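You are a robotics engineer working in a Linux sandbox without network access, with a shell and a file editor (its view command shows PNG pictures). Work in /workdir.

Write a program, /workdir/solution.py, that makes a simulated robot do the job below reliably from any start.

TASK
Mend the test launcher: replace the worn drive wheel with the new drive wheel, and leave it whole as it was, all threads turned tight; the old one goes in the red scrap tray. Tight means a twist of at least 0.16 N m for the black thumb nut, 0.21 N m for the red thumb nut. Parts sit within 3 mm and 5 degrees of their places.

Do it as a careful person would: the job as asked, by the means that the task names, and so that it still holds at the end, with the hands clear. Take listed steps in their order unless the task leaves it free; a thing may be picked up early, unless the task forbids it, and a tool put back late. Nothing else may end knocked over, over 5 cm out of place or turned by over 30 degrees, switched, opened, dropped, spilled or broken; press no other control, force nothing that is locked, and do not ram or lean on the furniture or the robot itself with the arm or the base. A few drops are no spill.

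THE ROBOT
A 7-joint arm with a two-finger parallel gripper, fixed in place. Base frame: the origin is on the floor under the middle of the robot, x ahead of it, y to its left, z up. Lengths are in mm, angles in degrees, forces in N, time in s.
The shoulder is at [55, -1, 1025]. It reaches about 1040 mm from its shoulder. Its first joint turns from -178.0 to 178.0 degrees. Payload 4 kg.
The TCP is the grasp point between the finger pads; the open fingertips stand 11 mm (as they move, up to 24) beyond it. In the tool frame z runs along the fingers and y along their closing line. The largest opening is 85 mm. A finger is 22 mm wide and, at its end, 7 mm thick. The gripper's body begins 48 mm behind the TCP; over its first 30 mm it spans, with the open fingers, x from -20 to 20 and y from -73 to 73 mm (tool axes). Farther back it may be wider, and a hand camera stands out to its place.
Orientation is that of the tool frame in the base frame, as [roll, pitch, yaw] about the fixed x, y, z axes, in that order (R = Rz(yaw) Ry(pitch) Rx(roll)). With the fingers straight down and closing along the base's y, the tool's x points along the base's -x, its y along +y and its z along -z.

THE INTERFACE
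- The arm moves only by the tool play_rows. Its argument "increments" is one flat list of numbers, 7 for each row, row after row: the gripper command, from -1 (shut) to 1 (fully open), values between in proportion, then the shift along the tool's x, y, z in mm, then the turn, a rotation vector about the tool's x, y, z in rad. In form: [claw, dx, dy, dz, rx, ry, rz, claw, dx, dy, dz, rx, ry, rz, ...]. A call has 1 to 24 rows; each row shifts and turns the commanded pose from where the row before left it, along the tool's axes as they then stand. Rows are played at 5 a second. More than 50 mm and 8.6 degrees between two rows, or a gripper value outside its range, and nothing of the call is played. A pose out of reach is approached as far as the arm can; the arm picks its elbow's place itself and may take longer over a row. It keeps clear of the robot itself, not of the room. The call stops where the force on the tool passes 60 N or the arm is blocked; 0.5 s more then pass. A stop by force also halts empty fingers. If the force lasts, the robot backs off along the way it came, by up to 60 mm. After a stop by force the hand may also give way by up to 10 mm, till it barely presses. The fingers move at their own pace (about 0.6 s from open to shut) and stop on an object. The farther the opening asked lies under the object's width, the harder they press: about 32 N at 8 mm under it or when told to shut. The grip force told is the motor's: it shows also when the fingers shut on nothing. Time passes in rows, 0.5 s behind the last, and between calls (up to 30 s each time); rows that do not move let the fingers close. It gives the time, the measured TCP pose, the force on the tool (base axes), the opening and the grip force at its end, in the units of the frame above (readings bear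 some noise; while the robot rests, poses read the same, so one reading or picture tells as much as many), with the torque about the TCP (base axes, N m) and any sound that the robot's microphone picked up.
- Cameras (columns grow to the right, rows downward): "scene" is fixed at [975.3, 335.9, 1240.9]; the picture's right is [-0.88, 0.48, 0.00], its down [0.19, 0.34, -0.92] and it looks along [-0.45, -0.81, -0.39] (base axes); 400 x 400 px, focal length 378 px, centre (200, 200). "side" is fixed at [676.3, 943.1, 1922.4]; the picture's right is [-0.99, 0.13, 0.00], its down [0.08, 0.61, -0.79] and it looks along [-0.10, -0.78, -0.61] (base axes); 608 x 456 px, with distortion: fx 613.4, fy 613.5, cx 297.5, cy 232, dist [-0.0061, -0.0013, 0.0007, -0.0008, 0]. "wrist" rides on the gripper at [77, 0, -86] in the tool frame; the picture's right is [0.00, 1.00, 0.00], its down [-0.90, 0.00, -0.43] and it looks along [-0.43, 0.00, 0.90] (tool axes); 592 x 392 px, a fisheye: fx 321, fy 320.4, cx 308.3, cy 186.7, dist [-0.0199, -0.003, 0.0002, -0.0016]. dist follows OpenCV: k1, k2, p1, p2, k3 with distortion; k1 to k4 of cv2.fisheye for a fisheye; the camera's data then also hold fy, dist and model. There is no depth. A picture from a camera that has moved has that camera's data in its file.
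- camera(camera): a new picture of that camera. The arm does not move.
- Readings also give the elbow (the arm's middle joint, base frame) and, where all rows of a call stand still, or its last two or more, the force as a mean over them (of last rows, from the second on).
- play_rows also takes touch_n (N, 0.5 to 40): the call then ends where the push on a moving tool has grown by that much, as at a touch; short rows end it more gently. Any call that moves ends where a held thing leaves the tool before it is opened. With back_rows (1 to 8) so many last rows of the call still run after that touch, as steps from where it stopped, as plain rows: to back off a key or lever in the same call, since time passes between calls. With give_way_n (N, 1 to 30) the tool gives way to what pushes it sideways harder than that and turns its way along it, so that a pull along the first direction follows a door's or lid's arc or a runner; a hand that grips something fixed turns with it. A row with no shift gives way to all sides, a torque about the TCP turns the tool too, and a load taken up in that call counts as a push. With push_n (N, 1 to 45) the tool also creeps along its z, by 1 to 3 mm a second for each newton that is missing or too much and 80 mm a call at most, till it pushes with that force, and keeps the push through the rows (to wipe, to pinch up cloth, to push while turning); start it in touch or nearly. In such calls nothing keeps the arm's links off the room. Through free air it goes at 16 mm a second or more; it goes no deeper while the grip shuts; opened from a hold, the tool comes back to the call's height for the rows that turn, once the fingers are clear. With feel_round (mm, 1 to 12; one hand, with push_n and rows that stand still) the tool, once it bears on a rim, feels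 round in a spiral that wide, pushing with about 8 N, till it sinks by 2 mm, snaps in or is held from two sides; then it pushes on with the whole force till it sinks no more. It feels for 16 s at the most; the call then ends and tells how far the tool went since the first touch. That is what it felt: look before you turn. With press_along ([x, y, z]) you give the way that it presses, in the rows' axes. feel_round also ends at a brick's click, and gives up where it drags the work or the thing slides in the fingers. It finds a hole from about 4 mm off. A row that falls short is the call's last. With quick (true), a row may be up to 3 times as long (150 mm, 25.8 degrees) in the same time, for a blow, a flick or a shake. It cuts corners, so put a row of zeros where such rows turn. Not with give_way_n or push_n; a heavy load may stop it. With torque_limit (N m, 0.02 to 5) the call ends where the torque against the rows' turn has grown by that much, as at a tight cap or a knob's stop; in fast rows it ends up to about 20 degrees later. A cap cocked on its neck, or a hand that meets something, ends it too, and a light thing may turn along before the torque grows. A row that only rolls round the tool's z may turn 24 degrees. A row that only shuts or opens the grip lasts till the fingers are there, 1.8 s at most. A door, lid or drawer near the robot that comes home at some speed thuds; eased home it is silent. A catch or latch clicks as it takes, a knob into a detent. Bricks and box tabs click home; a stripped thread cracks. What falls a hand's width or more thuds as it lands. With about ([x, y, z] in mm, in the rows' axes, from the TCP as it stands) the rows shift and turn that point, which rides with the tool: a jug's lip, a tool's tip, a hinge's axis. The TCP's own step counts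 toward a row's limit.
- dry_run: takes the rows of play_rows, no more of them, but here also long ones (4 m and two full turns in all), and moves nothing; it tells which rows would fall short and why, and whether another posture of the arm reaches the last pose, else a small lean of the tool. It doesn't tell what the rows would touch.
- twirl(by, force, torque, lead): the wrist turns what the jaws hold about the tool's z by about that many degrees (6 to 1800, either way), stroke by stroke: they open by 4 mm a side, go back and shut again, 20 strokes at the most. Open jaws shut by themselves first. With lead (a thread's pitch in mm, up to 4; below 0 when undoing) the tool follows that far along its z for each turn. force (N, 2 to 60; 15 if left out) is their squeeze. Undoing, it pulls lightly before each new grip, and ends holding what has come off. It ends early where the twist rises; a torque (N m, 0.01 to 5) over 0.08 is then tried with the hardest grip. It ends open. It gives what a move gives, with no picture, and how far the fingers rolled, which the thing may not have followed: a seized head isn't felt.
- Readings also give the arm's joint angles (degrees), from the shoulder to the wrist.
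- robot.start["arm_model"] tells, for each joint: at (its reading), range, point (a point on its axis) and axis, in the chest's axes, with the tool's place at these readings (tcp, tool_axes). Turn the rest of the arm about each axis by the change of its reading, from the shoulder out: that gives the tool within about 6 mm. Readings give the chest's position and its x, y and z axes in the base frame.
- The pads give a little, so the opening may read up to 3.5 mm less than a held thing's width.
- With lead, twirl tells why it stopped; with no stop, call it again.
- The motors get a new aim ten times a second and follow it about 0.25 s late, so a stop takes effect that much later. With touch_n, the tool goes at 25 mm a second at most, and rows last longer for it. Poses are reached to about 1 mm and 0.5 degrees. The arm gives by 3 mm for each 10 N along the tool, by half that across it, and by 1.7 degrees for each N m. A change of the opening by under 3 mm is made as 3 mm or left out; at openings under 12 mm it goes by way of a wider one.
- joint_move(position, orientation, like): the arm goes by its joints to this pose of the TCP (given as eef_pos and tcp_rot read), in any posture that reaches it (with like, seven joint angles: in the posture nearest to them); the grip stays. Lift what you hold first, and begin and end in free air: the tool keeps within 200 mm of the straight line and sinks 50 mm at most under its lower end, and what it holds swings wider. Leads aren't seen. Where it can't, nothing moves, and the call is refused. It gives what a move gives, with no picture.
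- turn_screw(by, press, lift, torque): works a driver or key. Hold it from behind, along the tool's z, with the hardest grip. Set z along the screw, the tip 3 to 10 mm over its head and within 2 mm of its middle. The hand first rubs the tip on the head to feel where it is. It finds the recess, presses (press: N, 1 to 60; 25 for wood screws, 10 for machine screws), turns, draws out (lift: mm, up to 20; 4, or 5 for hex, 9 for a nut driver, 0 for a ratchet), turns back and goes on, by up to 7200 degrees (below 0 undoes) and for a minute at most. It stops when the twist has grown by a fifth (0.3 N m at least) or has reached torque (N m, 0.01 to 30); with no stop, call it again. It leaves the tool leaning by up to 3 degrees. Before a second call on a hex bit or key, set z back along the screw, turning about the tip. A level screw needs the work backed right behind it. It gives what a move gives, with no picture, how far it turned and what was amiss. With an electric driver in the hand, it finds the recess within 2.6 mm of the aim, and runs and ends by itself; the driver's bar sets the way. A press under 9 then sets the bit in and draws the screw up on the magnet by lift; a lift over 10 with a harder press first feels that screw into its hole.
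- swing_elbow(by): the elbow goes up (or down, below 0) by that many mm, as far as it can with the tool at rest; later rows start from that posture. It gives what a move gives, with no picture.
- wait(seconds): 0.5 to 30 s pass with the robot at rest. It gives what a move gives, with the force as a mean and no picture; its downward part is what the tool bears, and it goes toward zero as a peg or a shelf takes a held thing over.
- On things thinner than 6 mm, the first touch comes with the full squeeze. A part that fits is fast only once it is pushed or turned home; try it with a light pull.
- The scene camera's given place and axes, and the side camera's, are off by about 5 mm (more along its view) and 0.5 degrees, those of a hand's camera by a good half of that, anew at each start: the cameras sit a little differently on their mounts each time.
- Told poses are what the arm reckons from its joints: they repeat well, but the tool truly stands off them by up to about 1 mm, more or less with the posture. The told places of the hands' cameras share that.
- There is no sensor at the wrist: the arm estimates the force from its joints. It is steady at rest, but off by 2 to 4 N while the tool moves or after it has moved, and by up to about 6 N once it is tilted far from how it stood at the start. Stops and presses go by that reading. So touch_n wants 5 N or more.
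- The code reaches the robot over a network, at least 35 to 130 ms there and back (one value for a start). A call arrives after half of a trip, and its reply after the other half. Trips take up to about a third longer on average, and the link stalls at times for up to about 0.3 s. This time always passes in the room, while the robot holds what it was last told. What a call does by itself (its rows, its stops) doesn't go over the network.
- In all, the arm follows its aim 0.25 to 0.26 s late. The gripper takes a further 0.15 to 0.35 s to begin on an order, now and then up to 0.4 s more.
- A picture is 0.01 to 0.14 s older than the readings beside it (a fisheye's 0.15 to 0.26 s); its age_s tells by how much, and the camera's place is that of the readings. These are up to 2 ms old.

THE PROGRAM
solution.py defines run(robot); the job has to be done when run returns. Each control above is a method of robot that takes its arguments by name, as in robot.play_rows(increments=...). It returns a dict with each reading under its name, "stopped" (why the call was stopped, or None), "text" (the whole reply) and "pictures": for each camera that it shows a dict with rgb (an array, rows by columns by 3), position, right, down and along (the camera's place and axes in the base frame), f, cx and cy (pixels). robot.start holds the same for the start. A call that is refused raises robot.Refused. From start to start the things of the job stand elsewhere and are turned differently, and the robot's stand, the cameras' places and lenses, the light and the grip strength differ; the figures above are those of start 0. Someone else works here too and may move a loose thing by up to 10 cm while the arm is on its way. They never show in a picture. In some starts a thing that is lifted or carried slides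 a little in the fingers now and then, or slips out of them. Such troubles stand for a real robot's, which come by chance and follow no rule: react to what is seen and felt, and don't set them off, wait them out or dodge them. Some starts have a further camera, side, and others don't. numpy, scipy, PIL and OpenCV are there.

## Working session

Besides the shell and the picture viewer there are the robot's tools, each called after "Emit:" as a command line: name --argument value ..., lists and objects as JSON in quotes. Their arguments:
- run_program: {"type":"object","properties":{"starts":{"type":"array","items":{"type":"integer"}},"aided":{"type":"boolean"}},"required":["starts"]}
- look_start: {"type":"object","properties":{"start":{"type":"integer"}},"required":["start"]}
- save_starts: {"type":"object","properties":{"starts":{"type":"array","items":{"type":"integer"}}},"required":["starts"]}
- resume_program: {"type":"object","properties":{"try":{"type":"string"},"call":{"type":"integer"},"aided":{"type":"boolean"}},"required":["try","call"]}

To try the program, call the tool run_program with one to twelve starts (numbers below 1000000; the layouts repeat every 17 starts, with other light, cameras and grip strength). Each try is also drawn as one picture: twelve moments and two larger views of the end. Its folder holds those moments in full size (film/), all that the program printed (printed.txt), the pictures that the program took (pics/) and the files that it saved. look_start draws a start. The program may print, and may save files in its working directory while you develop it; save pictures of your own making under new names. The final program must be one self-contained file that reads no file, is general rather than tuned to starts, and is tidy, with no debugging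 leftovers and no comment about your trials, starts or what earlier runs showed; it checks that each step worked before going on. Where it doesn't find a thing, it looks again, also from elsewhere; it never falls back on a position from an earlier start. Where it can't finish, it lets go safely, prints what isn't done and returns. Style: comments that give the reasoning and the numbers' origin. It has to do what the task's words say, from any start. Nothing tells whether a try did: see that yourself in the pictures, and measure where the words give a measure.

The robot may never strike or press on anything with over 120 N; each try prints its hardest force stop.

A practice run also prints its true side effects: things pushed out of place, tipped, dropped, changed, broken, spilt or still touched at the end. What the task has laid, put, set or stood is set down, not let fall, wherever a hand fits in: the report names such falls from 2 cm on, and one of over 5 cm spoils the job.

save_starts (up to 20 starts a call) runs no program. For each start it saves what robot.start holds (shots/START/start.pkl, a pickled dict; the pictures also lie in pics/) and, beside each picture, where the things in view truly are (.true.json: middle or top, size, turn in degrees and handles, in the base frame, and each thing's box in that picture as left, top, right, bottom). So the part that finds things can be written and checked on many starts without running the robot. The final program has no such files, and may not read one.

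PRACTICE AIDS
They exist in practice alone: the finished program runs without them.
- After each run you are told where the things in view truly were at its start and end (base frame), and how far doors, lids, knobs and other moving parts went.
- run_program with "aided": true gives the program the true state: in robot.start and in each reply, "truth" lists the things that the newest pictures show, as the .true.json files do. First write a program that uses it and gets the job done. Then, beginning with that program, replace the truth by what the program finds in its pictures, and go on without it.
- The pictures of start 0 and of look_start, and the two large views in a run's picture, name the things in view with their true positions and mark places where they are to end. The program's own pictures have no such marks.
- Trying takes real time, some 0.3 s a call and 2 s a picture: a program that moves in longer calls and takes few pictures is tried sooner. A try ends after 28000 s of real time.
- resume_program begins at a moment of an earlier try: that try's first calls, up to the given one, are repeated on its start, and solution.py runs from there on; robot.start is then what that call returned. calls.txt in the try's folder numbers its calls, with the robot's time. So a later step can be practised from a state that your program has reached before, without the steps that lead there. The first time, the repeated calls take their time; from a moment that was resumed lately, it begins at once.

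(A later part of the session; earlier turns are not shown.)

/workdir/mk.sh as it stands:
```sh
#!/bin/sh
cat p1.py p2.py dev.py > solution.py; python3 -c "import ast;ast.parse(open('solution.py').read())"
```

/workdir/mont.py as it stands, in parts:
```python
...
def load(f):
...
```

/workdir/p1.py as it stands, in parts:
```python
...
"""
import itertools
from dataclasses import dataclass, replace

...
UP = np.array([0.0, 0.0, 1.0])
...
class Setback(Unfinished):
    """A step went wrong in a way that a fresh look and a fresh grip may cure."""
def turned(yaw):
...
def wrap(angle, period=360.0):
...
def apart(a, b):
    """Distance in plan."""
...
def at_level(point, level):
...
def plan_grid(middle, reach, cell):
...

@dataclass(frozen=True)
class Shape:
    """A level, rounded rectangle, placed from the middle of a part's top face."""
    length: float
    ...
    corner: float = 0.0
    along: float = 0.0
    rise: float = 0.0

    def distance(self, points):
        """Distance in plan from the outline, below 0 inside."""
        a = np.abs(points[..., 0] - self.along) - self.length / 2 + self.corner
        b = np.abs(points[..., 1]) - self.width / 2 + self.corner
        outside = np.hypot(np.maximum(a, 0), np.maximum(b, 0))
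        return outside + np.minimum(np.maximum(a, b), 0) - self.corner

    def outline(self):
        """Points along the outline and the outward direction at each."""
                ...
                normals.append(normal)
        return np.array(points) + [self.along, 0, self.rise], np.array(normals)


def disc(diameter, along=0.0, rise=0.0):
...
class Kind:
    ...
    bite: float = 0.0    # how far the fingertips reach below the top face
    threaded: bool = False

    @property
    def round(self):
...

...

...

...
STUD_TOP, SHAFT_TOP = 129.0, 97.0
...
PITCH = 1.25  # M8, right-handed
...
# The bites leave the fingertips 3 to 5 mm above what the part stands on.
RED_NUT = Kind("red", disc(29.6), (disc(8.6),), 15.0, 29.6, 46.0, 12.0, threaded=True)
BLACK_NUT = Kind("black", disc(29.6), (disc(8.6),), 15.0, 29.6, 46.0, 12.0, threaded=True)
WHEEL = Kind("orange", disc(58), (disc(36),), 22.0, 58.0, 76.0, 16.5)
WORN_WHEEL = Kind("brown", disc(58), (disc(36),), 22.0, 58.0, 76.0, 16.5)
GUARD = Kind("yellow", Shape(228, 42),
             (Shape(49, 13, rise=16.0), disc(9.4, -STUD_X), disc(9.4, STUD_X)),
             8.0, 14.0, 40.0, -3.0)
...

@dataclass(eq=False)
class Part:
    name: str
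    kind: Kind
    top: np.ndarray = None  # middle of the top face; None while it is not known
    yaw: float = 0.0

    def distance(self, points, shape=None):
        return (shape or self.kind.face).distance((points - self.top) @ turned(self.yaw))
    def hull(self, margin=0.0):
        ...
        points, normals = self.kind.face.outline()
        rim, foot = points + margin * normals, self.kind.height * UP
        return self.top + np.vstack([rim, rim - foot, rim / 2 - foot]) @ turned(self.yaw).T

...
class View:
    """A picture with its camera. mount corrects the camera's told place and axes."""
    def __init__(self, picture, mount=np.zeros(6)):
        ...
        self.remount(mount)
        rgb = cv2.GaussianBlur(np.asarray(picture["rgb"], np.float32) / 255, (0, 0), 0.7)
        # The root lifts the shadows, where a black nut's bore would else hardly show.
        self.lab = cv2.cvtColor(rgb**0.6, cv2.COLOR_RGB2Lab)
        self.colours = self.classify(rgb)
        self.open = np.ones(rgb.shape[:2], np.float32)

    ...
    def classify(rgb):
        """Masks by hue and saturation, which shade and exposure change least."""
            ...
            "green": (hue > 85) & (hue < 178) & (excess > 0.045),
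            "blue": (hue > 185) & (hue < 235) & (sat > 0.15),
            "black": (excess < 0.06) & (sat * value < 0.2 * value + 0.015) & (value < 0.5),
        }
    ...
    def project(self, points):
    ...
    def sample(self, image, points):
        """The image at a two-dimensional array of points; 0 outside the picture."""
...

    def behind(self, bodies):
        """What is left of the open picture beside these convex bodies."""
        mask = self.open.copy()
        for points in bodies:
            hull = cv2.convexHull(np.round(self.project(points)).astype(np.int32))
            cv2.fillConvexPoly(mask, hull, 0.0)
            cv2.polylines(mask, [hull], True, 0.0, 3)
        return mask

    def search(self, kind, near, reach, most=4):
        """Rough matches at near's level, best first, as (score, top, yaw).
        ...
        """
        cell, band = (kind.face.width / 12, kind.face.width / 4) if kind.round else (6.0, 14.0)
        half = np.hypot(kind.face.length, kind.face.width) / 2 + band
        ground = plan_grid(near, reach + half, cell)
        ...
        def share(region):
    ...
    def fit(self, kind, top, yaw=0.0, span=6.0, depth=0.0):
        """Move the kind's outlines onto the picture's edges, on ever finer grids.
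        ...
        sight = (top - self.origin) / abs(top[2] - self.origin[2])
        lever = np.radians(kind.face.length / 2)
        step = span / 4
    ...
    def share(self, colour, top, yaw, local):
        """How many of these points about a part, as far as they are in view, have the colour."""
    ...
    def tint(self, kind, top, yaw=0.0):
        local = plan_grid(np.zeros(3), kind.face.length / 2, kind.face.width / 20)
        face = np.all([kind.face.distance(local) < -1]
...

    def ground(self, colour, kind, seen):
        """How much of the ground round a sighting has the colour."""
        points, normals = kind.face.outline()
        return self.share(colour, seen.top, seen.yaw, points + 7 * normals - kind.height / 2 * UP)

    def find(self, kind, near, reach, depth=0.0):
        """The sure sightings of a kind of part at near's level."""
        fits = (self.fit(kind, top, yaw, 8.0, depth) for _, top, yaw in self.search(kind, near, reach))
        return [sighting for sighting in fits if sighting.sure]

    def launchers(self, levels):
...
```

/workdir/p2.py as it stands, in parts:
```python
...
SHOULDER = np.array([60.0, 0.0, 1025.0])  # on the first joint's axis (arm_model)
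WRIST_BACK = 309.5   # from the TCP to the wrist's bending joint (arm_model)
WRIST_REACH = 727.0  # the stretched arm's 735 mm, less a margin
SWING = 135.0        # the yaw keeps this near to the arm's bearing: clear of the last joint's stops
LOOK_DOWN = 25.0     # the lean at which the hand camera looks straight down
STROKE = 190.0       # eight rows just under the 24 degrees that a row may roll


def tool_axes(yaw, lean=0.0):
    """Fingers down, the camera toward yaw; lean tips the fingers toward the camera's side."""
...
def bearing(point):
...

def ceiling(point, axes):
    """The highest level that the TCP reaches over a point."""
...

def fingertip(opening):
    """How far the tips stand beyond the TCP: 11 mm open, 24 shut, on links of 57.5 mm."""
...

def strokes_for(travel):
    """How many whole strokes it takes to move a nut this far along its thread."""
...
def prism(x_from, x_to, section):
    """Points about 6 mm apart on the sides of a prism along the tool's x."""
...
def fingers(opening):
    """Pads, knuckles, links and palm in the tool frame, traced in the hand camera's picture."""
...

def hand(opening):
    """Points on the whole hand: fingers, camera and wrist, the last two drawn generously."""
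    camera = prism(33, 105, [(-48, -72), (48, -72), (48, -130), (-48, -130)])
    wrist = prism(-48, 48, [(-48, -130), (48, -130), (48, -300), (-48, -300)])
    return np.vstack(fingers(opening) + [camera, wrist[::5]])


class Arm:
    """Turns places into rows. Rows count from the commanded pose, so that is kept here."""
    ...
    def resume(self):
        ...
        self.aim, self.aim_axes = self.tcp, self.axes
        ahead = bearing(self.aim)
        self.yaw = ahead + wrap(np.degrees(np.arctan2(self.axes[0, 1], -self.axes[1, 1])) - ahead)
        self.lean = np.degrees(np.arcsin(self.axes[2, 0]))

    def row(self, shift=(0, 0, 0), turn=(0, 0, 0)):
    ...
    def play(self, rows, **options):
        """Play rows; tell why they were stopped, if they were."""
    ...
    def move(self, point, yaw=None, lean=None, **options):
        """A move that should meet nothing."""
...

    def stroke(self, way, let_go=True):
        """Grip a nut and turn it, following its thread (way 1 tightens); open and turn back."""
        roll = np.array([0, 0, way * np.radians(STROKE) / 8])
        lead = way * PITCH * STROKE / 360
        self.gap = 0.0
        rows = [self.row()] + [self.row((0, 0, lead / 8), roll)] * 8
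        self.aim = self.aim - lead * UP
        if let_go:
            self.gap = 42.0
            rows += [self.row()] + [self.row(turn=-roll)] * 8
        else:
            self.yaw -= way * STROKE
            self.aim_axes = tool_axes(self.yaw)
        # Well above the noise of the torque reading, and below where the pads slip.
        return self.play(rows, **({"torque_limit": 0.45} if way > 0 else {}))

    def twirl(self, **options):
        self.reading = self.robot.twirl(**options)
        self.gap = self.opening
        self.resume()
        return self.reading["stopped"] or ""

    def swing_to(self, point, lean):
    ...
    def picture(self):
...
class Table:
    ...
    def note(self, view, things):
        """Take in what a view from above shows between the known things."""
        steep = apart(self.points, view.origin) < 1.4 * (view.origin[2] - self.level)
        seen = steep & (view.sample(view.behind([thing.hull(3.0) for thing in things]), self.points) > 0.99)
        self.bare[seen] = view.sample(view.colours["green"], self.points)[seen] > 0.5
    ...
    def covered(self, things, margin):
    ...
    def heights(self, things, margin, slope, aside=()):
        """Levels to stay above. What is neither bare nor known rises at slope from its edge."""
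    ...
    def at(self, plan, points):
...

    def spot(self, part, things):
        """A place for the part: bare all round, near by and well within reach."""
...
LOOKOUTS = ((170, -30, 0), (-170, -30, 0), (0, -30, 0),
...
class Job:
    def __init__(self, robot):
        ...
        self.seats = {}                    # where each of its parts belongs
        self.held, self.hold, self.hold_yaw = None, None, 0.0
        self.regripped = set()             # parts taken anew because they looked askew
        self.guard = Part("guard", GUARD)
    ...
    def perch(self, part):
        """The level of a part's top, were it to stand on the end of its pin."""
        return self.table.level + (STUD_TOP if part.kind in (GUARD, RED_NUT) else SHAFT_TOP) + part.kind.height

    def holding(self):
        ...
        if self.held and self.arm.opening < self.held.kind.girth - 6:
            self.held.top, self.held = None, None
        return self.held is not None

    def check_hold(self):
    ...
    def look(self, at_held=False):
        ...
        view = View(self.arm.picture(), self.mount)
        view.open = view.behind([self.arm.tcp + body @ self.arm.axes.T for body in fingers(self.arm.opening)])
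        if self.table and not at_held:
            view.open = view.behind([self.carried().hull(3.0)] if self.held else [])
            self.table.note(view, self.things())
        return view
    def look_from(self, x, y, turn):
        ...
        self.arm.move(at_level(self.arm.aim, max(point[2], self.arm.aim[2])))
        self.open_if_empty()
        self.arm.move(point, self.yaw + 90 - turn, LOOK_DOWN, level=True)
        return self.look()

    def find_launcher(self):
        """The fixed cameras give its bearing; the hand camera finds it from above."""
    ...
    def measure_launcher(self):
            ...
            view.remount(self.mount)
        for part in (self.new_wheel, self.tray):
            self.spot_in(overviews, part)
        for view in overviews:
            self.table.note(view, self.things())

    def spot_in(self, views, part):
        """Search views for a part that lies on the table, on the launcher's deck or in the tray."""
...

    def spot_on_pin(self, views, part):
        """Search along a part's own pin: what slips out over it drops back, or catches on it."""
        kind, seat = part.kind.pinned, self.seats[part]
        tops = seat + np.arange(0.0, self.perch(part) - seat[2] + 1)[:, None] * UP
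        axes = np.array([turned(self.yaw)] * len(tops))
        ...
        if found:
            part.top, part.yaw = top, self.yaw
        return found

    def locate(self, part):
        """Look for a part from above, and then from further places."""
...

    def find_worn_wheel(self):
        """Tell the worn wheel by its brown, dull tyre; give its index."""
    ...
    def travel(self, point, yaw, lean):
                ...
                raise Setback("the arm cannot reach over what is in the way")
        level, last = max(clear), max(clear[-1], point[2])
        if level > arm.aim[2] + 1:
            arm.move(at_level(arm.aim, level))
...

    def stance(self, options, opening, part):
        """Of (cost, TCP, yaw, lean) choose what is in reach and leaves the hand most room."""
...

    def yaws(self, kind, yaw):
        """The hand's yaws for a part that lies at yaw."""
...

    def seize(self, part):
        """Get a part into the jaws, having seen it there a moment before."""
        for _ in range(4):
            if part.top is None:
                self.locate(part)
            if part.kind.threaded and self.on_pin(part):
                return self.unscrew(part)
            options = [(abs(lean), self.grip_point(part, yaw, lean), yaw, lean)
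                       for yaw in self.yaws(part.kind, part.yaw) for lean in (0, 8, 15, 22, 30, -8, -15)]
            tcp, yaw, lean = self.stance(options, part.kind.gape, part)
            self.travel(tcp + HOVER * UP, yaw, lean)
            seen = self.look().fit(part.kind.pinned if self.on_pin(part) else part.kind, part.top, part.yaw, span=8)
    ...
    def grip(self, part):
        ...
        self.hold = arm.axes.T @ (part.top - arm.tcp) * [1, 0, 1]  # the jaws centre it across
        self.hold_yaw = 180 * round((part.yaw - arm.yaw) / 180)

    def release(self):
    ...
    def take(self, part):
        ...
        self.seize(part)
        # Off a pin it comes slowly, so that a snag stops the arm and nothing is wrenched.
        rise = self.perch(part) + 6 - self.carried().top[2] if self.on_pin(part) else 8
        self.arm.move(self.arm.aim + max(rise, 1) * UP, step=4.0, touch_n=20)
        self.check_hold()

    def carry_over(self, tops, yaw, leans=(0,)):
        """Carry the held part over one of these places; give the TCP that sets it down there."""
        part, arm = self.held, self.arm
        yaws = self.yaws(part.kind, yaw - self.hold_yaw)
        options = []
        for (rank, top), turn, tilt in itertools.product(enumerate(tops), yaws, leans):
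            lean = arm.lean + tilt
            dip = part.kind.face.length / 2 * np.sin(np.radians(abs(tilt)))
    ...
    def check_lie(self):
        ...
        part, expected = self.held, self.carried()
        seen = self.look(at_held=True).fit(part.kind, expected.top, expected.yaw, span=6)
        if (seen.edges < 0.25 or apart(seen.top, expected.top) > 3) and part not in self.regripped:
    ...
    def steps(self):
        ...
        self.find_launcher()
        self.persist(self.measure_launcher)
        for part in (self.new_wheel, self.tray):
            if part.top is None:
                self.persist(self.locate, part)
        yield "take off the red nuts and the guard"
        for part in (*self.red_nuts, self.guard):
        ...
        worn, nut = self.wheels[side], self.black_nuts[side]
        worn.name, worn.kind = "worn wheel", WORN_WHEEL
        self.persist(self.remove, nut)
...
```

View /workdir/v/m.png

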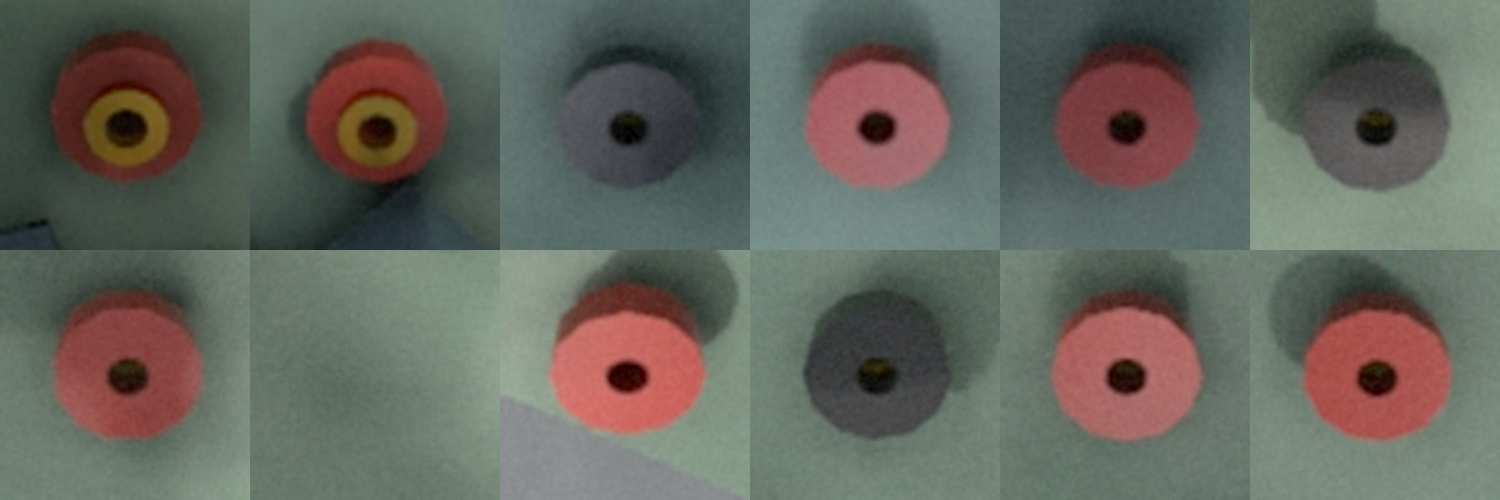

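```bash
cd /workdir && python3 - <<'E'
import re
def sub(s,a,b,n=1):
    assert s.count(a)>=1,a
    assert n!=1 or s.count(a)==1,('many',a)
    return s.replace(a,b)
s=open('p1.py').read()
s=sub(s,'''    along: float = 0.0
    rise: float = 0.0

    def distance''','''    along: float = 0.0
    rise: float = 0.0
    arched: bool = False  # the back of a lying cylinder: it falls away to both sides

    @property
    def size(self):
        return max(self.length, self.width)

    def distance''')
s=sub(s,'''        return np.array(points) + [self.along, 0, self.rise], np.array(normals)
''','''        points, radius = np.array(points) + [self.along, 0, self.rise], self.width / 2
        if self.arched:
            points[:, 2] += np.sqrt(np.maximum(radius**2 - points[:, 1]**2, 0)) - radius
        return points, np.array(normals)
''')
s=sub(s,'''    threaded: bool = False

''','''    waist: float = 0.0   # from the foot to the middle of a round body
    threaded: bool = False

''')
s=sub(s,'''RED_NUT = Kind("red", disc(29.6), (disc(8.6),), 15.0, 29.6, 46.0, 12.0, threaded=True)
BLACK_NUT = Kind("black", disc(29.6), (disc(8.6),), 15.0, 29.6, 46.0, 12.0, threaded=True)
WHEEL = Kind("orange", disc(58), (disc(36),), 22.0, 58.0, 76.0, 16.5)
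WORN_WHEEL = Kind("brown", disc(58), (disc(36),), 22.0, 58.0, 76.0, 16.5)
''','''RED_NUT = Kind("red", disc(29.6), (disc(8.6),), 15.0, 29.6, 46.0, 12.0, 10.0, threaded=True)
BLACK_NUT = replace(RED_NUT, colour="black")
COLLAR, COLLAR_HEIGHT = 16.5, 5.0  # a nut stands on a collar with a brass face
WHEEL = Kind("orange", disc(58), (disc(36),), 22.0, 58.0, 76.0, 16.5, 11.0)
WORN_WHEEL = replace(WHEEL, colour="brown")
''')
s=sub(s,'''@dataclass(eq=False)
class Part:
    name: str
    kind: Kind
    top: np.ndarray = None  # middle of the top face; None while it is not known
    yaw: float = 0.0

''','''def lies(kind):
    """The ways that a part may come to rest. A quarter turn leads from each to the next."""
    if not kind.round:
        return [kind]
    body, radius = kind.height - COLLAR_HEIGHT * kind.threaded, kind.girth / 2
    on_edge = replace(kind, face=Shape(body, kind.girth, arched=True), marks=(),
                      height=kind.girth, bite=radius + 7, waist=radius)
    if not kind.threaded:
        return [on_edge, kind]
    collar_up = tuple(replace(mark, rise=COLLAR_HEIGHT) for mark in (disc(COLLAR), *kind.marks))
    collar_back = Shape(COLLAR_HEIGHT, COLLAR, 0, -kind.height / 2, COLLAR / 2 - radius, arched=True)
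    return [replace(kind, marks=collar_up, height=body, bite=body - 3, waist=body / 2),
            replace(on_edge, marks=(collar_back,)), kind]


@dataclass(eq=False)
class Part:
    name: str
    kind: Kind              # as it lies now
    top: np.ndarray = None  # middle of the top face; None while it is not known
    yaw: float = 0.0

    def __post_init__(self):
        self.upright = self.kind

''')
s=sub(s,'''        rim, foot = points + margin * normals, self.kind.height * UP
''','''        rim, foot = points * [1, 1, 0] + margin * normals, self.kind.height * UP
''')
s=sub(s,'''        rgb = cv2.GaussianBlur(np.asarray(picture["rgb"], np.float32) / 255, (0, 0), 0.7)
''','''        rgb = cv2.GaussianBlur(np.asarray(picture["rgb"], np.float32) / 255, (0, 0), 0.7)
''')
s=sub(s,'''        self.colours = self.classify(rgb)
''','''        # The table's green is the same everywhere, so it tells this picture's cast and exposure.
        table = rgb[self.classify(rgb)["green"] > 0]
        self.colours = self.classify(rgb * TABLE_GREEN / np.median(table, axis=0) if len(table) > 2000 else rgb)
''')
s=sub(s,'''"black": (excess < 0.06) & (sat * value < 0.2 * value + 0.015) & (value < 0.5),''',
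 '''"black": (excess < 0.06) & (sat * value < 0.13 * value + 0.012) & (value < 0.42),''')
s=sub(s,'''            "blue": (hue > 185) & (hue < 235) & (sat > 0.15),
''','')
s=sub(s,'''@dataclass
class Sighting:''','''TABLE_GREEN = np.float32([0.365, 0.45, 0.39])  # in a picture that shows the steel hubs grey


@dataclass
class Sighting:''')
s=sub(s,'''        cell, band = (kind.face.width / 12, kind.face.width / 4) if kind.round else (6.0, 14.0)
''','''        cell, band = min(kind.face.size / 12, 6.0), min(kind.face.size / 4, 14.0)
''')
s=sub(s,"lever = np.radians(kind.face.length / 2)","lever = np.radians(kind.face.size / 2)")
s=sub(s,"local = plan_grid(np.zeros(3), kind.face.length / 2, kind.face.width / 20)","local = plan_grid(np.zeros(3), kind.face.size / 2, kind.face.width / 20)")
s=sub(s,'''    def ground(self, colour, kind, seen):
        """How much of the ground round a sighting has the colour."""
        points, normals = kind.face.outline()
        return self.share(colour, seen.top, seen.yaw, points + 7 * normals - kind.height / 2 * UP)

    def find(self, kind, near, reach, depth=0.0):
        """The sure sightings of a kind of part at near's level."""
        fits = (self.fit(kind, top, yaw, 8.0, depth) for _, top, yaw in self.search(kind, near, reach))
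        return [sighting for sighting in fits if sighting.sure]
''','''    def table_round(self, kind, top, yaw):
        """How much of what surrounds a part is bare table."""
        points, normals = kind.face.outline()
        return self.share("green", top, yaw, points + 7 * normals - kind.height / 2 * UP)

    def find(self, kind, near, reach):
        """The best sure sighting of a kind of part at near's level, if there is one."""
        fits = [self.fit(kind, top, yaw + turn, 8.0) for _, top, yaw in self.search(kind, near, reach, 2)
                for turn in ((0, 180) if kind.face.arched else (0,))]
        return max((seen for seen in fits if seen.sure), key=lambda seen: seen.edges, default=None)
''')
open('p1.py','w').write(s)

s=open('p2.py').read()
s=sub(s,'''WRIST_BACK = 309.5   # from the TCP to the wrist's bending joint (arm_model)
''','''UPPER_ARM, FOREARM = 420.8, 314.3         # from joint to joint (arm_model)
CAMERA = np.array([77.0, 0.0, -86.0])     # in the tool frame
WRIST_BACK = 309.5   # from the TCP to the wrist's bending joint (arm_model)
''')
s=sub(s,'''STROKE = 190.0       # eight rows just under the 24 degrees that a row may roll
''','''STROKE = 180.0       # in rows of 12 degrees: faster rolls set the elbow swinging
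TIPPING = (-40.0, 50.0)  # the leans of a quarter turn; at either the hand stays 15 mm over the table
''')
s=sub(s,'''def fingertip(opening):''','''def forearm(point, axes):
    """The elbow at its highest, and the wrist, for a pose of the tool."""
    wrist = point - WRIST_BACK * axes[:, 2]
    span = np.linalg.norm(wrist - SHOULDER)
    out = (wrist - SHOULDER) / span
    up = (UP - out[2] * out) / np.sqrt(1 - out[2]**2)
    along = np.clip((UPPER_ARM**2 - FOREARM**2 + span**2) / (2 * span), 0, UPPER_ARM)
    return SHOULDER + along * out + np.sqrt(UPPER_ARM**2 - along**2) * up, wrist


def easy(point, axes):
    """Whether a pose keeps the joints off their stops (arm_model), and the wrist off dead straight."""
    elbow, wrist = forearm(point, axes)
    x, y, z = (wrist - elbow) @ axes
    bend, roll = np.degrees(np.arctan2([np.hypot(x, y), y], [z, x]))
    return np.linalg.norm(wrist - SHOULDER) > 280 and 15 < bend < 108 and abs(roll) < 150


def fingertip(opening):''')
s=sub(s,'''def strokes_for(travel):''','''def tipping_hold(before, after):
    """Where a part's middle goes in the jaws for a quarter turn from one lie to the next.

    At both leans the fingers' lowest corner is to stay 2 mm over the table. That fixes
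    the place along two lines at right angles.
    """
    hold = np.zeros(3)
    for lean, kind in zip(TIPPING, (before, after)):
        down = -tool_axes(0, lean)[2]
        corner = np.array([11 * np.sign(down[0]), 0, fingertip(kind.girth)])
        hold += (corner @ down + 2 - min(kind.waist, 15)) * down
    return hold


def strokes_for(travel):''')
a=s.index('def hand(opening):'); b=s.index('class Arm:')
s=s[:a]+'''def hand(opening):
    """Points on the whole hand: fingers, camera, plug box, the arm's own camera and the wrist."""
    boxes = ((33, 102, 25, -74, -115), (-68, -33, 24, -76, -118), (33, 82, 48, -130, -160), (-44, 44, 44, -100, -360))
    bodies = [prism(x_from, x_to, [(-y, near), (y, near), (y, far), (-y, far)]) for x_from, x_to, y, near, far in boxes]
    return np.vstack(fingers(opening) + bodies[:-1] + [bodies[-1][::5]])


'''+s[b:]
a=s.index('    def stroke(self, way'); b=s.index('    def twirl(self')
s=s[:a]+'''    def stroke(self, way, let_go=True):
        """Grip a nut and turn it, following its thread (way 1 tightens); open and turn back."""
        roll = np.array([0, 0, way * np.radians(STROKE) / 15])
        lead = way * PITCH * STROKE / 360
        self.gap = 0.0
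        self.aim, self.yaw = self.aim - lead * UP, self.yaw - way * STROKE
        self.aim_axes = tool_axes(self.yaw)
        # Well above the noise of the torque reading, and below where the pads slip.
        stopped = self.play([self.row()] + [self.row((0, 0, lead / 15), roll)] * 15,
                            **({"torque_limit": 0.45} if way > 0 else {}))
        if stopped or not let_go:
            return stopped
        self.gap, self.yaw = 42.0, self.yaw + way * STROKE
        self.aim_axes = tool_axes(self.yaw)
        return self.play([self.row()] + [self.row(turn=-roll)] * 15)

    def lift_elbow(self):
        """The elbow drifts aside as the hand turns, toward walls and things; bring it back up."""
        if np.linalg.norm(forearm(self.tcp, self.axes)[0] - self.reading["elbow"]) > 130:
            self.reading = self.robot.swing_elbow(by=200)

'''+s[b:]
s=sub(s,'''    def spot(self, part, things):''','''    def clearings(self, things):
        """The roomiest places on the table, 35 mm apart or more."""
        room, places = self.room(self.bare & ~self.covered(things, 0.0)), []
        room[apart(self.points, SHOULDER) > 680] = 0
        while len(places) < 60 and room.max() > 35:
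            places.append(self.points.reshape(-1, 3)[room.argmax()])
            room[apart(self.points, places[-1]) < 35] = 0
        return places

    def spot(self, part, things):''')
s=sub(s,'''        self.held, self.hold, self.hold_yaw = None, None, 0.0
''','''        self.held = None
        self.hold, self.hold_yaw, self.hold_lean = None, 0.0, 0.0  # how it lies in the jaws
''')
s=sub(s,'''(STUD_TOP if part.kind in (GUARD, RED_NUT) else SHAFT_TOP) + part.kind.height''','''(STUD_TOP if part.upright in (GUARD, RED_NUT) else SHAFT_TOP) + part.upright.height''')
s=sub(s,'''        for part in (self.new_wheel, self.tray):
            self.spot_in(overviews, part)
        for view in overviews:
            self.table.note(view, self.things())
''','''        for view in overviews:
            self.table.note(view, self.things())
        return overviews
''')
a=s.index('    def spot_in(self'); b=s.index('    def spot_on_pin(self')
s=s[:a]+'''    def suspects(self, views, part):
        """Where the part's colour shows on the table or on a known thing: places at its foot, best first."""
        blot, others = replace(part.upright, marks=()), self.things(but=part)
        tops, found = self.table.tops(others), []
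        for view in views:
            view = view.less([other.hull(2.0) for other in others if other.kind.colour == blot.colour])
            for level in np.unique(tops) if blot.round else [self.table.level]:
                near = at_level(view.origin, level + blot.height)
                for score, top, yaw in view.search(blot, near, 1.3 * (view.origin[2] - near[2])):
                    borne = np.any(abs(self.table.at(tops, plan_grid(top, 5, 5)) - level) < 1)
                    # The table round it tells a part from its likeness on a leaflet.
                    if borne and (level > self.table.level + 1 or view.table_round(blot, top, yaw) > 0.3):
                        found.append((score, at_level(top, level)))
        places = []
        for _, foot in sorted(found, key=lambda match: -match[0]):
            if all(np.linalg.norm(foot - place) > 25 for place in places):
                places.append(foot)
        return places

    def inspect(self, part, foot):
        """Look straight down at a place, and see whether the part lies there, and how."""
        part.top = None
        options = [(rise / 2, foot + (part.kind.height + rise) * UP - tool_axes(yaw, LOOK_DOWN) @ CAMERA, yaw, LOOK_DOWN)
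                   for yaw in self.yaws(WHEEL, 0) for rise in (160, 200, 240)]
        costs = self.rate(options, 85.0, part, hover=0.0)
        if np.isinf(costs.min()):
            return False
        self.travel(*options[costs.argmin()][1:])
        view = self.look()
        sightings = {kind: view.find(kind, foot + kind.height * UP, 25.0) for kind in lies(part.upright)}
        DEBUG("inspect", view.n, part.name, foot, [s and (np.round(s.top, 1), round(s.yaw), round(float(s.edges), 2), round(float(s.colour), 2)) for s in sightings.values()])
        # Whole circles leave no doubt, and a nut that shows its collar would pass for upright too.
        for kind in sorted(sightings, key=lambda kind: kind.face.arched):
            if sightings[kind]:
                part.kind, part.top, part.yaw = kind, sightings[kind].top, sightings[kind].yaw
                return True
        return False

'''+s[b:]
s=sub(s,'''        kind, seat = part.kind.pinned, self.seats[part]
''','''        kind, seat = part.upright.pinned, self.seats[part]
''')
s=sub(s,'''            part.top, part.yaw = top, self.yaw
        return found
''','''            part.kind, part.top, part.yaw = part.upright, top, self.yaw
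        return found
''')
a=s.index('    def locate(self'); b=s.index('    def find_worn_wheel(self')
s=s[:a]+'''    def locate(self, part, views=()):
        """Look for a part: in the views at hand, then afresh from above, then from further places."""
        part.top = None
        for lookouts in ((), LOOKOUTS[:3], LOOKOUTS[3:]):
            views = [self.look_from(*lookout) for lookout in lookouts] or views
            if views and part in self.seats and self.spot_on_pin(views, part):
                return
            if any(self.inspect(part, foot) for foot in self.suspects(views, part)[:4]):
                return
        raise Setback(f"the {part.name} is not to be seen")

'''+s[b:]
s=sub(s,'''        level, last = max(clear), max(clear[-1], point[2])
''','''        level, last = max(clear), max(clear[-1], point[2])
''')
s=sub(s,'''        self.open_if_empty()
        arm.move(at_level(point, max(level, last)), yaw, lean, level=level > arm.aim[2])
''','''        self.open_if_empty()
        arm.lift_elbow()
        arm.move(at_level(point, max(level, last)), yaw, lean, level=level > arm.aim[2])
        arm.lift_elbow()
''')
a=s.index('    def stance(self'); b=s.index('    def yaws(self')
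s=s[:a]+'''    def rate(self, options, opening, part, hover=HOVER + 10):
        """To each (cost, TCP, yaw, lean) add what it lacks in room and reach; inf if it cannot be."""
        # Each grade asks for more room, and takes unknown things to be steeper: from
        # a leaning leaflet (68 degrees) to a wall.
        grades = [self.table.heights(self.things(but=part), margin, slope, [part] * (part.top is not None))
                  for margin, slope in ((2, 2.5), (6, 4), (10, 8), (14, 30))]
        body, costs = hand(opening), np.full(len(options), np.inf)
        for i, (cost, tcp, yaw, lean) in enumerate(options):
            axes, yaw = tool_axes(yaw, lean), unwound(yaw, tcp)
            highest = ceiling(tcp, axes)
            if abs(yaw - bearing(tcp)) < SWING and highest > tcp[2] + hover and easy(tcp, axes):
                points = tcp + body @ axes.T
                grade = sum(np.all(points[:, 2] > self.table.at(heights, points) - 1) for heights in grades)
                costs[i] = (cost + (np.inf, 60, 25, 8, 0)[grade]
                            + max(self.table.level + 200 - highest, 0) / 6 + abs(yaw - self.arm.yaw) / 40)
        return costs

    def stance(self, options, opening, part):
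        """The TCP, yaw and lean of the best option."""
        costs = self.rate(options, opening, part)
        if np.isinf(costs.min(initial=np.inf)):
            raise Setback(f"no room for the hand at the {part.name}")
        _, tcp, yaw, lean = options[costs.argmin()]
        return tcp, unwound(yaw, tcp), lean

'''+s[b:]
s=sub(s,'''def ceiling(point, axes):''','''def unwound(yaw, point):
    """The same yaw, within half a turn of the arm's bearing at the point."""
    return bearing(point) + wrap(yaw - bearing(point))


def ceiling(point, axes):''')
s=sub(s,'''        ahead = bearing(self.aim)
        self.yaw = ahead + wrap(np.degrees(np.arctan2(self.axes[0, 1], -self.axes[1, 1])) - ahead)
''','''        self.yaw = unwound(np.degrees(np.arctan2(self.axes[0, 1], -self.axes[1, 1])), self.aim)
''')
s=sub(s,'''        self.travel(*options[costs.argmin()][1:])
''','''        _, tcp, yaw, lean = options[costs.argmin()]
        self.travel(tcp, unwound(yaw, tcp), lean)
''')
s=sub(s,'''    def seize(self, part):
        """Get a part into the jaws, having seen it there a moment before."""
        for _ in range(4):
            if part.top is None:
                self.locate(part)
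            if part.kind.threaded and self.on_pin(part):
                return self.unscrew(part)
            options = [(abs(lean), self.grip_point(part, yaw, lean), yaw, lean)
                       for yaw in self.yaws(part.kind, part.yaw) for lean in (0, 8, 15, 22, 30, -8, -15)]
            tcp, yaw, lean = self.stance(options, part.kind.gape, part)
''','''    def grips(self, part):
        """The plain ways to take a part, as (cost, TCP, yaw, lean)."""
        return [(abs(lean), self.grip_point(part, yaw, lean), yaw, lean)
                for yaw in self.yaws(part.kind, part.yaw) for lean in (0, 8, 15, 22, 30, -8, -15, -25)]

    def right(self, part):
        """Bring a part that fell a quarter turn nearer to upright, or else to where that can be done.

        It is taken with the hand leaning one way and set down with the hand leaning the other.
        A nut that shows its collar comes onto its edge, collar to the wrist, and from there upright.
        """
        arm, order = self.arm, lies(part.upright)
        order = order[order.index(part.kind):]

        def tip_grip(foot, yaw):
            return 0, foot + order[0].waist * UP - tool_axes(yaw, TIPPING[0]) @ tipping_hold(*order[:2]), yaw, TIPPING[0]

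        foot = part.top - part.kind.height * UP
        yaws = [part.yaw] if part.kind.face.arched and part.kind.threaded else self.yaws(part.kind, part.yaw)
        options = [tip_grip(foot, yaw) for yaw in yaws] + [(100 + cost, *rest) for cost, *rest in self.grips(part)]
        tcp, yaw, lean = self.stance(options, part.kind.gape, part)
        self.travel(tcp + HOVER * UP, yaw, lean)
        self.lower(tcp, yaw, part.kind.gape)
        self.grip(part)
        middle = arm.axes.T @ (foot + part.kind.waist * UP - arm.tcp) * [1, 0, 1]
        self.lift(8.0)

        back = self.hold_yaw * (not part.kind.round)
        if lean == TIPPING[0]:
            order, lean, back = order[1:], TIPPING[1], 0
        places = list(itertools.product(self.table.clearings(self.things()), self.yaws(WHEEL, 0)))
        # Where it is set down there must be room for the next grip as well.
        ahead = self.rate([tip_grip(*place) for place in places], part.kind.gape, part) if order[1:] else [0] * len(places)
        options = [(cost + apart(place, foot) / 10, place + order[0].waist * UP - tool_axes(yaw - back, lean) @ middle, yaw - back, lean)
                   for cost, (place, yaw) in zip(ahead, places) if np.isfinite(cost)]
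        tcp, yaw, lean = self.stance(options, part.kind.girth + 12, part)
        self.travel(tcp + HOVER * UP, yaw, lean)
        self.set_down(tcp)
        part.kind = order[0]
        foot = at_level(arm.tcp + arm.axes @ middle, self.table.level)
        part.top = foot + part.kind.height * UP
        self.travel(arm.aim + HOVER * UP, yaw, lean)
        self.inspect(part, foot)

    def seize(self, part):
        """Get a part into the jaws, upright, having seen it there a moment before."""
        for _ in range(8):
            if part.top is None:
                self.locate(part)
            if part.kind != part.upright:
                self.right(part)
                continue
            if part.kind.threaded and self.on_pin(part):
                return self.unscrew(part)
            tcp, yaw, lean = self.stance(self.grips(part), part.kind.gape, part)
''')
s=sub(s,'''        self.hold_yaw = 180 * round((part.yaw - arm.yaw) / 180)
''','''        self.hold_yaw, self.hold_lean = 180 * round((part.yaw - arm.yaw) / 180), arm.lean
''')
s=sub(s,'''        # Off a pin it comes slowly, so that a snag stops the arm and nothing is wrenched.
        rise = self.perch(part) + 6 - self.carried().top[2] if self.on_pin(part) else 8
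        self.arm.move(self.arm.aim + max(rise, 1) * UP, step=4.0, touch_n=20)
        self.check_hold()
''','''        self.lift(self.perch(part) + 6 - self.carried().top[2] if self.on_pin(part) else 8.0)

    def lift(self, rise):
        """Begin to lift slowly, so that a snag stops the arm and nothing is wrenched."""
        self.arm.move(self.arm.aim + max(rise, 1) * UP, step=4.0, touch_n=20)
        self.check_hold()
''')
s=sub(s,'''        part, arm = self.held, self.arm
        yaws = self.yaws(part.kind, yaw - self.hold_yaw)''','''        part = self.held
        yaws = self.yaws(part.kind, yaw - self.hold_yaw)''')
s=sub(s,"lean = arm.lean + tilt","lean = self.hold_lean + tilt")
s=sub(s,'''        seen = self.look(at_held=True).fit(part.kind, expected.top, expected.yaw, span=6)''','''        seen = self.look(at_held=True).fit(part.kind.pinned, expected.top, expected.yaw, span=6)''')
s=sub(s,'''        self.persist(self.measure_launcher)
        for part in (self.new_wheel, self.tray):
            if part.top is None:
                self.persist(self.locate, part)
''','''        overviews = self.persist(self.measure_launcher)
        for part in (self.new_wheel, self.tray):
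            self.persist(self.locate, part, overviews)
''')
s=sub(s,'''worn.name, worn.kind = "worn wheel", WORN_WHEEL''','''worn.name, worn.kind, worn.upright = "worn wheel", WORN_WHEEL, WORN_WHEEL''')
s=sub(s,'''        view.open = view.behind([self.arm.tcp + body @ self.arm.axes.T for body in fingers(self.arm.opening)])
        if self.table and not at_held:
            view.open = view.behind([self.carried().hull(3.0)] if self.held else [])
''','''        view = view.less([self.arm.tcp + body @ self.arm.axes.T for body in fingers(self.arm.opening)])
        if self.table and not at_held:
            view = view.less([self.carried().hull(3.0)] if self.held else [])
''')
s=sub(s,'''view.sample(view.behind([thing.hull(3.0) for thing in things]), self.points)''','''view.sample(view.less([thing.hull(3.0) for thing in things]).open, self.points)''')
open('p2.py','w').write(s)
s=open('p1.py').read()
s=sub(s,'''    def behind(self, bodies):
        """What is left of the open picture beside these convex bodies."""
        mask = self.open.copy()
        for points in bodies:
            hull = cv2.convexHull(np.round(self.project(points)).astype(np.int32))
            cv2.fillConvexPoly(mask, hull, 0.0)
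            cv2.polylines(mask, [hull], True, 0.0, 3)
        return mask
''','''    def less(self, bodies):
        """The same view, with these convex bodies and what they hide left out."""
        view = copy.copy(self)
        view.open = self.open.copy()
        for points in bodies:
            hull = cv2.convexHull(np.round(self.project(points)).astype(np.int32))
            cv2.fillConvexPoly(view.open, hull, 0.0)
            cv2.polylines(view.open, [hull], True, 0.0, 3)
        return view
''')
s=sub(s,'import itertools\n','import copy\nimport itertools\n')
open('p1.py','w').write(s)
E
./mk.sh
cat > lib.py <<'E'
import sys,pickle,runpic,re,glob,time
exec(open('/workdir/p1.py').read()+open('/workdir/p2.py').read())
np.set_printoptions(precision=2,suppress=True,linewidth=200)
def DEBUG(*a): pass
def look_of(run,n): return pickle.load(open(f'runs/{run}/look_{n:03d}.pkl','rb'))
def looks(run): return sorted(int(f.split('_')[-1][:-4]) for f in glob.glob(f'runs/{run}/look_*.pkl'))
def view_of(run,n):
    L=look_of(run,n); v=View(runpic.pic(run,n),L['mount']); v.n=n
    v.open=np.unpackbits(L['open'])[:v.open.size].reshape(v.open.shape).astype(np.float32); return v,L
class R: start={'eef_pos':[300,-300,1100],'tcp_rot':[180,0,135]}
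def job_of(L):
    j=Job(R); j.place_launcher(L['middle'],L['yaw'])
    j.table.bare=np.unpackbits(L['bare'])[:j.table.bare.size].reshape(j.table.bare.shape)>0
    th=[t for t in L['things'] if t[0]!='launcher']
    parts=[j.guard,*j.red_nuts,*j.black_nuts,*j.wheels,j.new_wheel,j.tray]
    for p in parts: p.top=None
    for t in th:
        n='wheel' if t[0]=='worn wheel' else t[0]
        p=[p for p in parts if p.name==n and p.top is None][0]; p.top,p.yaw=t[1],t[2]
        if t[0]=='worn wheel': p.kind=p.upright=WORN_WHEEL
    return j
def draw(im,v,pts,col,s):
    for p in v.project(pts): cv2.circle(im,(int((p[0]+.5)*s),int((p[1]+.5)*s)),1,col,-1)
E
cat > tq1.py <<'E'
# turning places in the recorded layouts, with everything parked
from lib import *
for run in sorted(glob.glob('runs/01[45]_start*')):
    run=run[5:]
    best=None
    for n in looks(run)[8:]:
        L=look_of(run,n)
        if L['bare'] is None: continue
        k=sum(t[1][2]<790 for t in L['things'] if t[0]!='launcher')
        if best is None or k>best[0]: best=(k,n,L)
    j=job_of(best[2]); t0=time.time()
    part=Part('x',RED_NUT); order=lies(RED_NUT)
    places=list(itertools.product(j.table.clearings(j.things()),j.yaws(WHEEL,0)))
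    h0,h1=tipping_hold(*order[:2]),tipping_hold(*order[1:])
    a=j.rate([(0,p+order[1].waist*UP-tool_axes(y,TIPPING[0])@h1,y,TIPPING[0]) for p,y in places],46,part)
    b=j.rate([(0,p+order[1].waist*UP-tool_axes(y,TIPPING[1])@h0,y,TIPPING[1]) for p,y in places],42,part)
    c=a+b; i=c.argmin()
    print(run,best[:2],len(places)//24,np.isfinite(a).sum(),np.isfinite(b).sum(),np.isfinite(c).sum(),'best %.0f'%c[i],((places[i][0]-j.middle)@turned(j.yaw))[:2].round(),'yaw',round(wrap(places[i][1]-bearing(places[i][0]))),'r %.0f'%apart(places[i][0],SHOULDER),'%.1fs'%(time.time()-t0))
print(h0,h1,tipping_hold(*lies(WHEEL)),fingertip(29.6),fingertip(58))
E
python3 tq1.py
```

```text
014_start0 (np.int64(7), 201) 32 157 121 36 best 28 [325. -65.] yaw -99 r 622 1.0s
014_start10 (np.int64(7), 209) 60 261 148 23 best 23 [-300.   56.] yaw -87 r 677 1.1s
014_start11 (np.int64(7), 208) 20 49 42 2 best 63 [320. -82.] yaw -91 r 646 0.7s
014_start12 (np.int64(7), 214) 40 133 68 8 best 51 [-277.   56.] yaw 89 r 680 0.9s
014_start16 (np.int64(7), 206) 23 54 46 0 best inf [348. -93.] yaw -55 r 679 0.7s
014_start2 (np.int64(7), 203) 27 88 69 3 best 77 [-385.  -68.] yaw 89 r 674 0.8s
014_start3 (np.int64(7), 208) 60 305 250 53 best 22 [-274.   82.] yaw -86 r 644 1.0s
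014_start4 (np.int64(6), 177) 60 312 202 68 best 12 [331. -70.] yaw -71 r 576 1.2s
014_start5 (np.int64(7), 208) 22 54 60 0 best inf [354. -76.] yaw -67 r 622 0.7s
014_start6 (np.int64(7), 213) 60 269 161 12 best 67 [-382.  -31.] yaw -88 r 641 1.1s
014_start7 (np.int64(7), 202) 28 73 70 8 best 28 [ 353. -105.] yaw -88 r 644 0.7s
014_start8 (np.int64(7), 208) 49 213 123 13 best 87 [288. -40.] yaw -111 r 557 1.0s
015_start101 (np.int64(7), 204) 22 54 43 1 best 126 [272. -62.] yaw -92 r 664 0.7s
015_start102 (np.int64(7), 202) 24 98 70 3 best 88 [272. -68.] yaw -104 r 603 0.8s
015_start103 (np.int64(7), 201) 34 96 88 3 best 123 [280. -65.] yaw -97 r 578 0.8s
015_start104 (np.int64(7), 202) 31 102 86 9 best 73 [-331. -110.] yaw -103 r 610 0.8s
015_start105 (np.int64(7), 200) 60 318 241 47 best 13 [-51. 136.] yaw -95 r 636 1.0s
015_start106 (np.int64(7), 203) 60 252 140 19 best 67 [-379.  -34.] yaw -82 r 643 1.2s
015_start107 (np.int64(7), 210) 22 63 71 8 best 63 [353. -77.] yaw -97 r 622 0.7s
015_start108 (np.int64(7), 242) 60 266 154 12 best 67 [-385.  -28.] yaw -88 r 645 1.2s
015_start109 (np.int64(7), 263) 16 12 10 0 best inf [-387. -116.] yaw -127 r 662 0.6s
015_start110 (np.int64(5), 139) 55 258 144 6 best 88 [271. -80.] yaw -95 r 514 1.1s
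015_start111 (np.int64(7), 200) 60 274 183 39 best 30 [-269.   76.] yaw -91 r 648 1.0s
015_start4 (np.int64(7), 262) 60 273 149 22 best 53 [272. -22.] yaw -93 r 588 1.1s
[ 5.97 -0.   24.05] [-4.01 -0.   19.63] [-3.37 -0.   14.57] 23.74292907490765 19.478567053607705
```

```bash
cd /workdir && cat > tq2.py <<'E'
# turning places by grade
from lib import *
import lib
def posture(point,axes):
    elbow, wrist = forearm(point, axes); x, y, z = (wrist - elbow) @ axes
    return (*np.degrees(np.arctan2([np.hypot(x, y), y], [z, x])), np.linalg.norm(wrist - SHOULDER))
ims=[]
for run in sorted(glob.glob('runs/01[45]_start*')):
    run=run[5:]
    if run in('015_start4','015_start110','014_start4'): continue
    best=None
    for n in looks(run)[8:]:
        L=look_of(run,n)
        if L['bare'] is None: continue
        k=int(sum(t[1][2]<790 for t in L['things'] if t[0]!='launcher'))
        if best is None or k>best[0]: best=(k,n,L)
    j=job_of(best[2]); t0=time.time()
    part=Part('x',RED_NUT); order=lies(RED_NUT)
    places=list(itertools.product(j.table.clearings(j.things()),j.yaws(WHEEL,0)))
    h0,h1=tipping_hold(*order[:2]),tipping_hold(*order[1:])
    grades=[j.table.heights(j.things(),m,s) for m,s in ((2, 2.5), (6, 4), (10, 8), (14, 30))]
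    body=hand(46); out={}
    for lean,h in zip(TIPPING,(h1,h0)):
        cnt=np.zeros((2,5),int)
        for p,y in places:
            ax=tool_axes(y,lean); tcp=p+14.8*UP-ax@h
            if abs(wrap(y-bearing(tcp)))>135 or ceiling(tcp,ax)<tcp[2]+55: continue
            b,r,d=posture(tcp,ax)
            if d<280 or not 15<b<108: continue
            pts=tcp+body@ax.T; g=sum(np.all(pts[:,2]>j.table.at(H,pts)-1) for H in grades)
            cnt[int(abs(r)>150),g]+=1
        out[lean]=cnt[:,1:]
    print(run,'robot uv',((SHOULDER-j.middle)@turned(j.yaw))[:2].round(),'-40:',*out[-40],' +50:',*out[50])
    if len(ims)<12:
        im=np.dstack([np.clip((grades[0]-j.table.level),0,255)]*3).astype(np.uint8); im[j.table.bare,1]=120
        c=((SHOULDER-j.table.points[0,0])[:2]/4).astype(int); cv2.circle(im,tuple(map(int,c)),170,(0,0,255)); cv2.circle(im,tuple(map(int,c)),5,(0,0,255),-1)
        cv2.putText(im,run[4:],(3,14),0,0.5,(255,0,0),1); ims.append(im)
cv2.imwrite('v/m.png',np.vstack([np.hstack(ims[i:i+4]) for i in range(0,12,4)]))
E
python3 tq2.py
```

```text
014_start0 robot uv [ 107. -647.] -40: [37 38 32 50] [0 0 0 0]  +50: [41 26 16 37] [31  1  0  0]
014_start10 robot uv [   8. -547.] -40: [85 66 44 66] [0 0 0 0]  +50: [35 34 24 54] [43 18 10 10]
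014_start11 robot uv [   8. -648.] -40: [14  4 10 21] [0 0 0 0]  +50: [12  4  7 18] [3 0 0 0]
014_start12 robot uv [ -92. -598.] -40: [68 25  6 34] [0 0 0 0]  +50: [22 12  8 27] [12  6  0  0]
014_start16 robot uv [ -43. -648.] -40: [24  8  4 18] [0 0 0 0]  +50: [16 11  1 17] [4 0 0 0]
014_start2 robot uv [ -42. -648.] -40: [35 21 13 19] [0 0 0 0]  +50: [20 14 10 25] [5 0 0 0]
014_start3 robot uv [   8. -497.] -40: [79 70 63 93] [0 0 0 0]  +50: [47 68 50 84] [32 34  9 31]
014_start5 robot uv [ 108. -647.] -40: [16 10 14 14] [0 0 0 0]  +50: [14  8 12 27] [17  0  0  0]
014_start6 robot uv [  58. -498.] -40: [86 77 48 58] [0 0 0 0]  +50: [57 44 31 29] [47 43 19 35]
014_start7 robot uv [   8. -648.] -40: [34 13 10 16] [0 0 0 0]  +50: [23 19  9 18] [5 0 0 0]
014_start8 robot uv [  58. -547.] -40: [63 36 23 91] [0 0 0 0]  +50: [30 24 23 46] [32 26 12 16]
015_start101 robot uv [ -42. -647.] -40: [24  6  3 21] [0 0 0 0]  +50: [16  7  5 15] [5 1 0 0]
015_start102 robot uv [ 108. -648.] -40: [29 19  6 44] [0 0 0 0]  +50: [15 15 10 30] [8 0 0 0]
015_start103 robot uv [  57. -598.] -40: [33 27 17 19] [0 0 0 0]  +50: [25 19 12 32] [17  8  3  0]
015_start104 robot uv [ -43. -648.] -40: [44 22 17 19] [0 0 0 0]  +50: [30 13 18 24] [10  0  0  0]
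015_start105 robot uv [   7. -497.] -40: [81 79 65 93] [0 0 0 0]  +50: [51 57 42 88] [39 28  9 31]
015_start106 robot uv [   8. -548.] -40: [93 42 39 78] [0 0 0 0]  +50: [44 27 20 47] [36 17 11 10]
015_start107 robot uv [ 107. -648.] -40: [22 14 14 13] [0 0 0 0]  +50: [22  8 12 27] [14  4  0  0]
015_start108 robot uv [  57. -498.] -40: [99 71 48 48] [0 0 0 0]  +50: [50 46 24 31] [47 37 20 35]
015_start109 robot uv [   7. -648.] -40: [10  2  0  0] [0 0 0 0]  +50: [9 1 0 0] [0 0 0 0]
015_start111 robot uv [ -92. -548.] -40: [94 50 45 85] [0 0 0 0]  +50: [59 33 25 64] [32 17  3  3]
```

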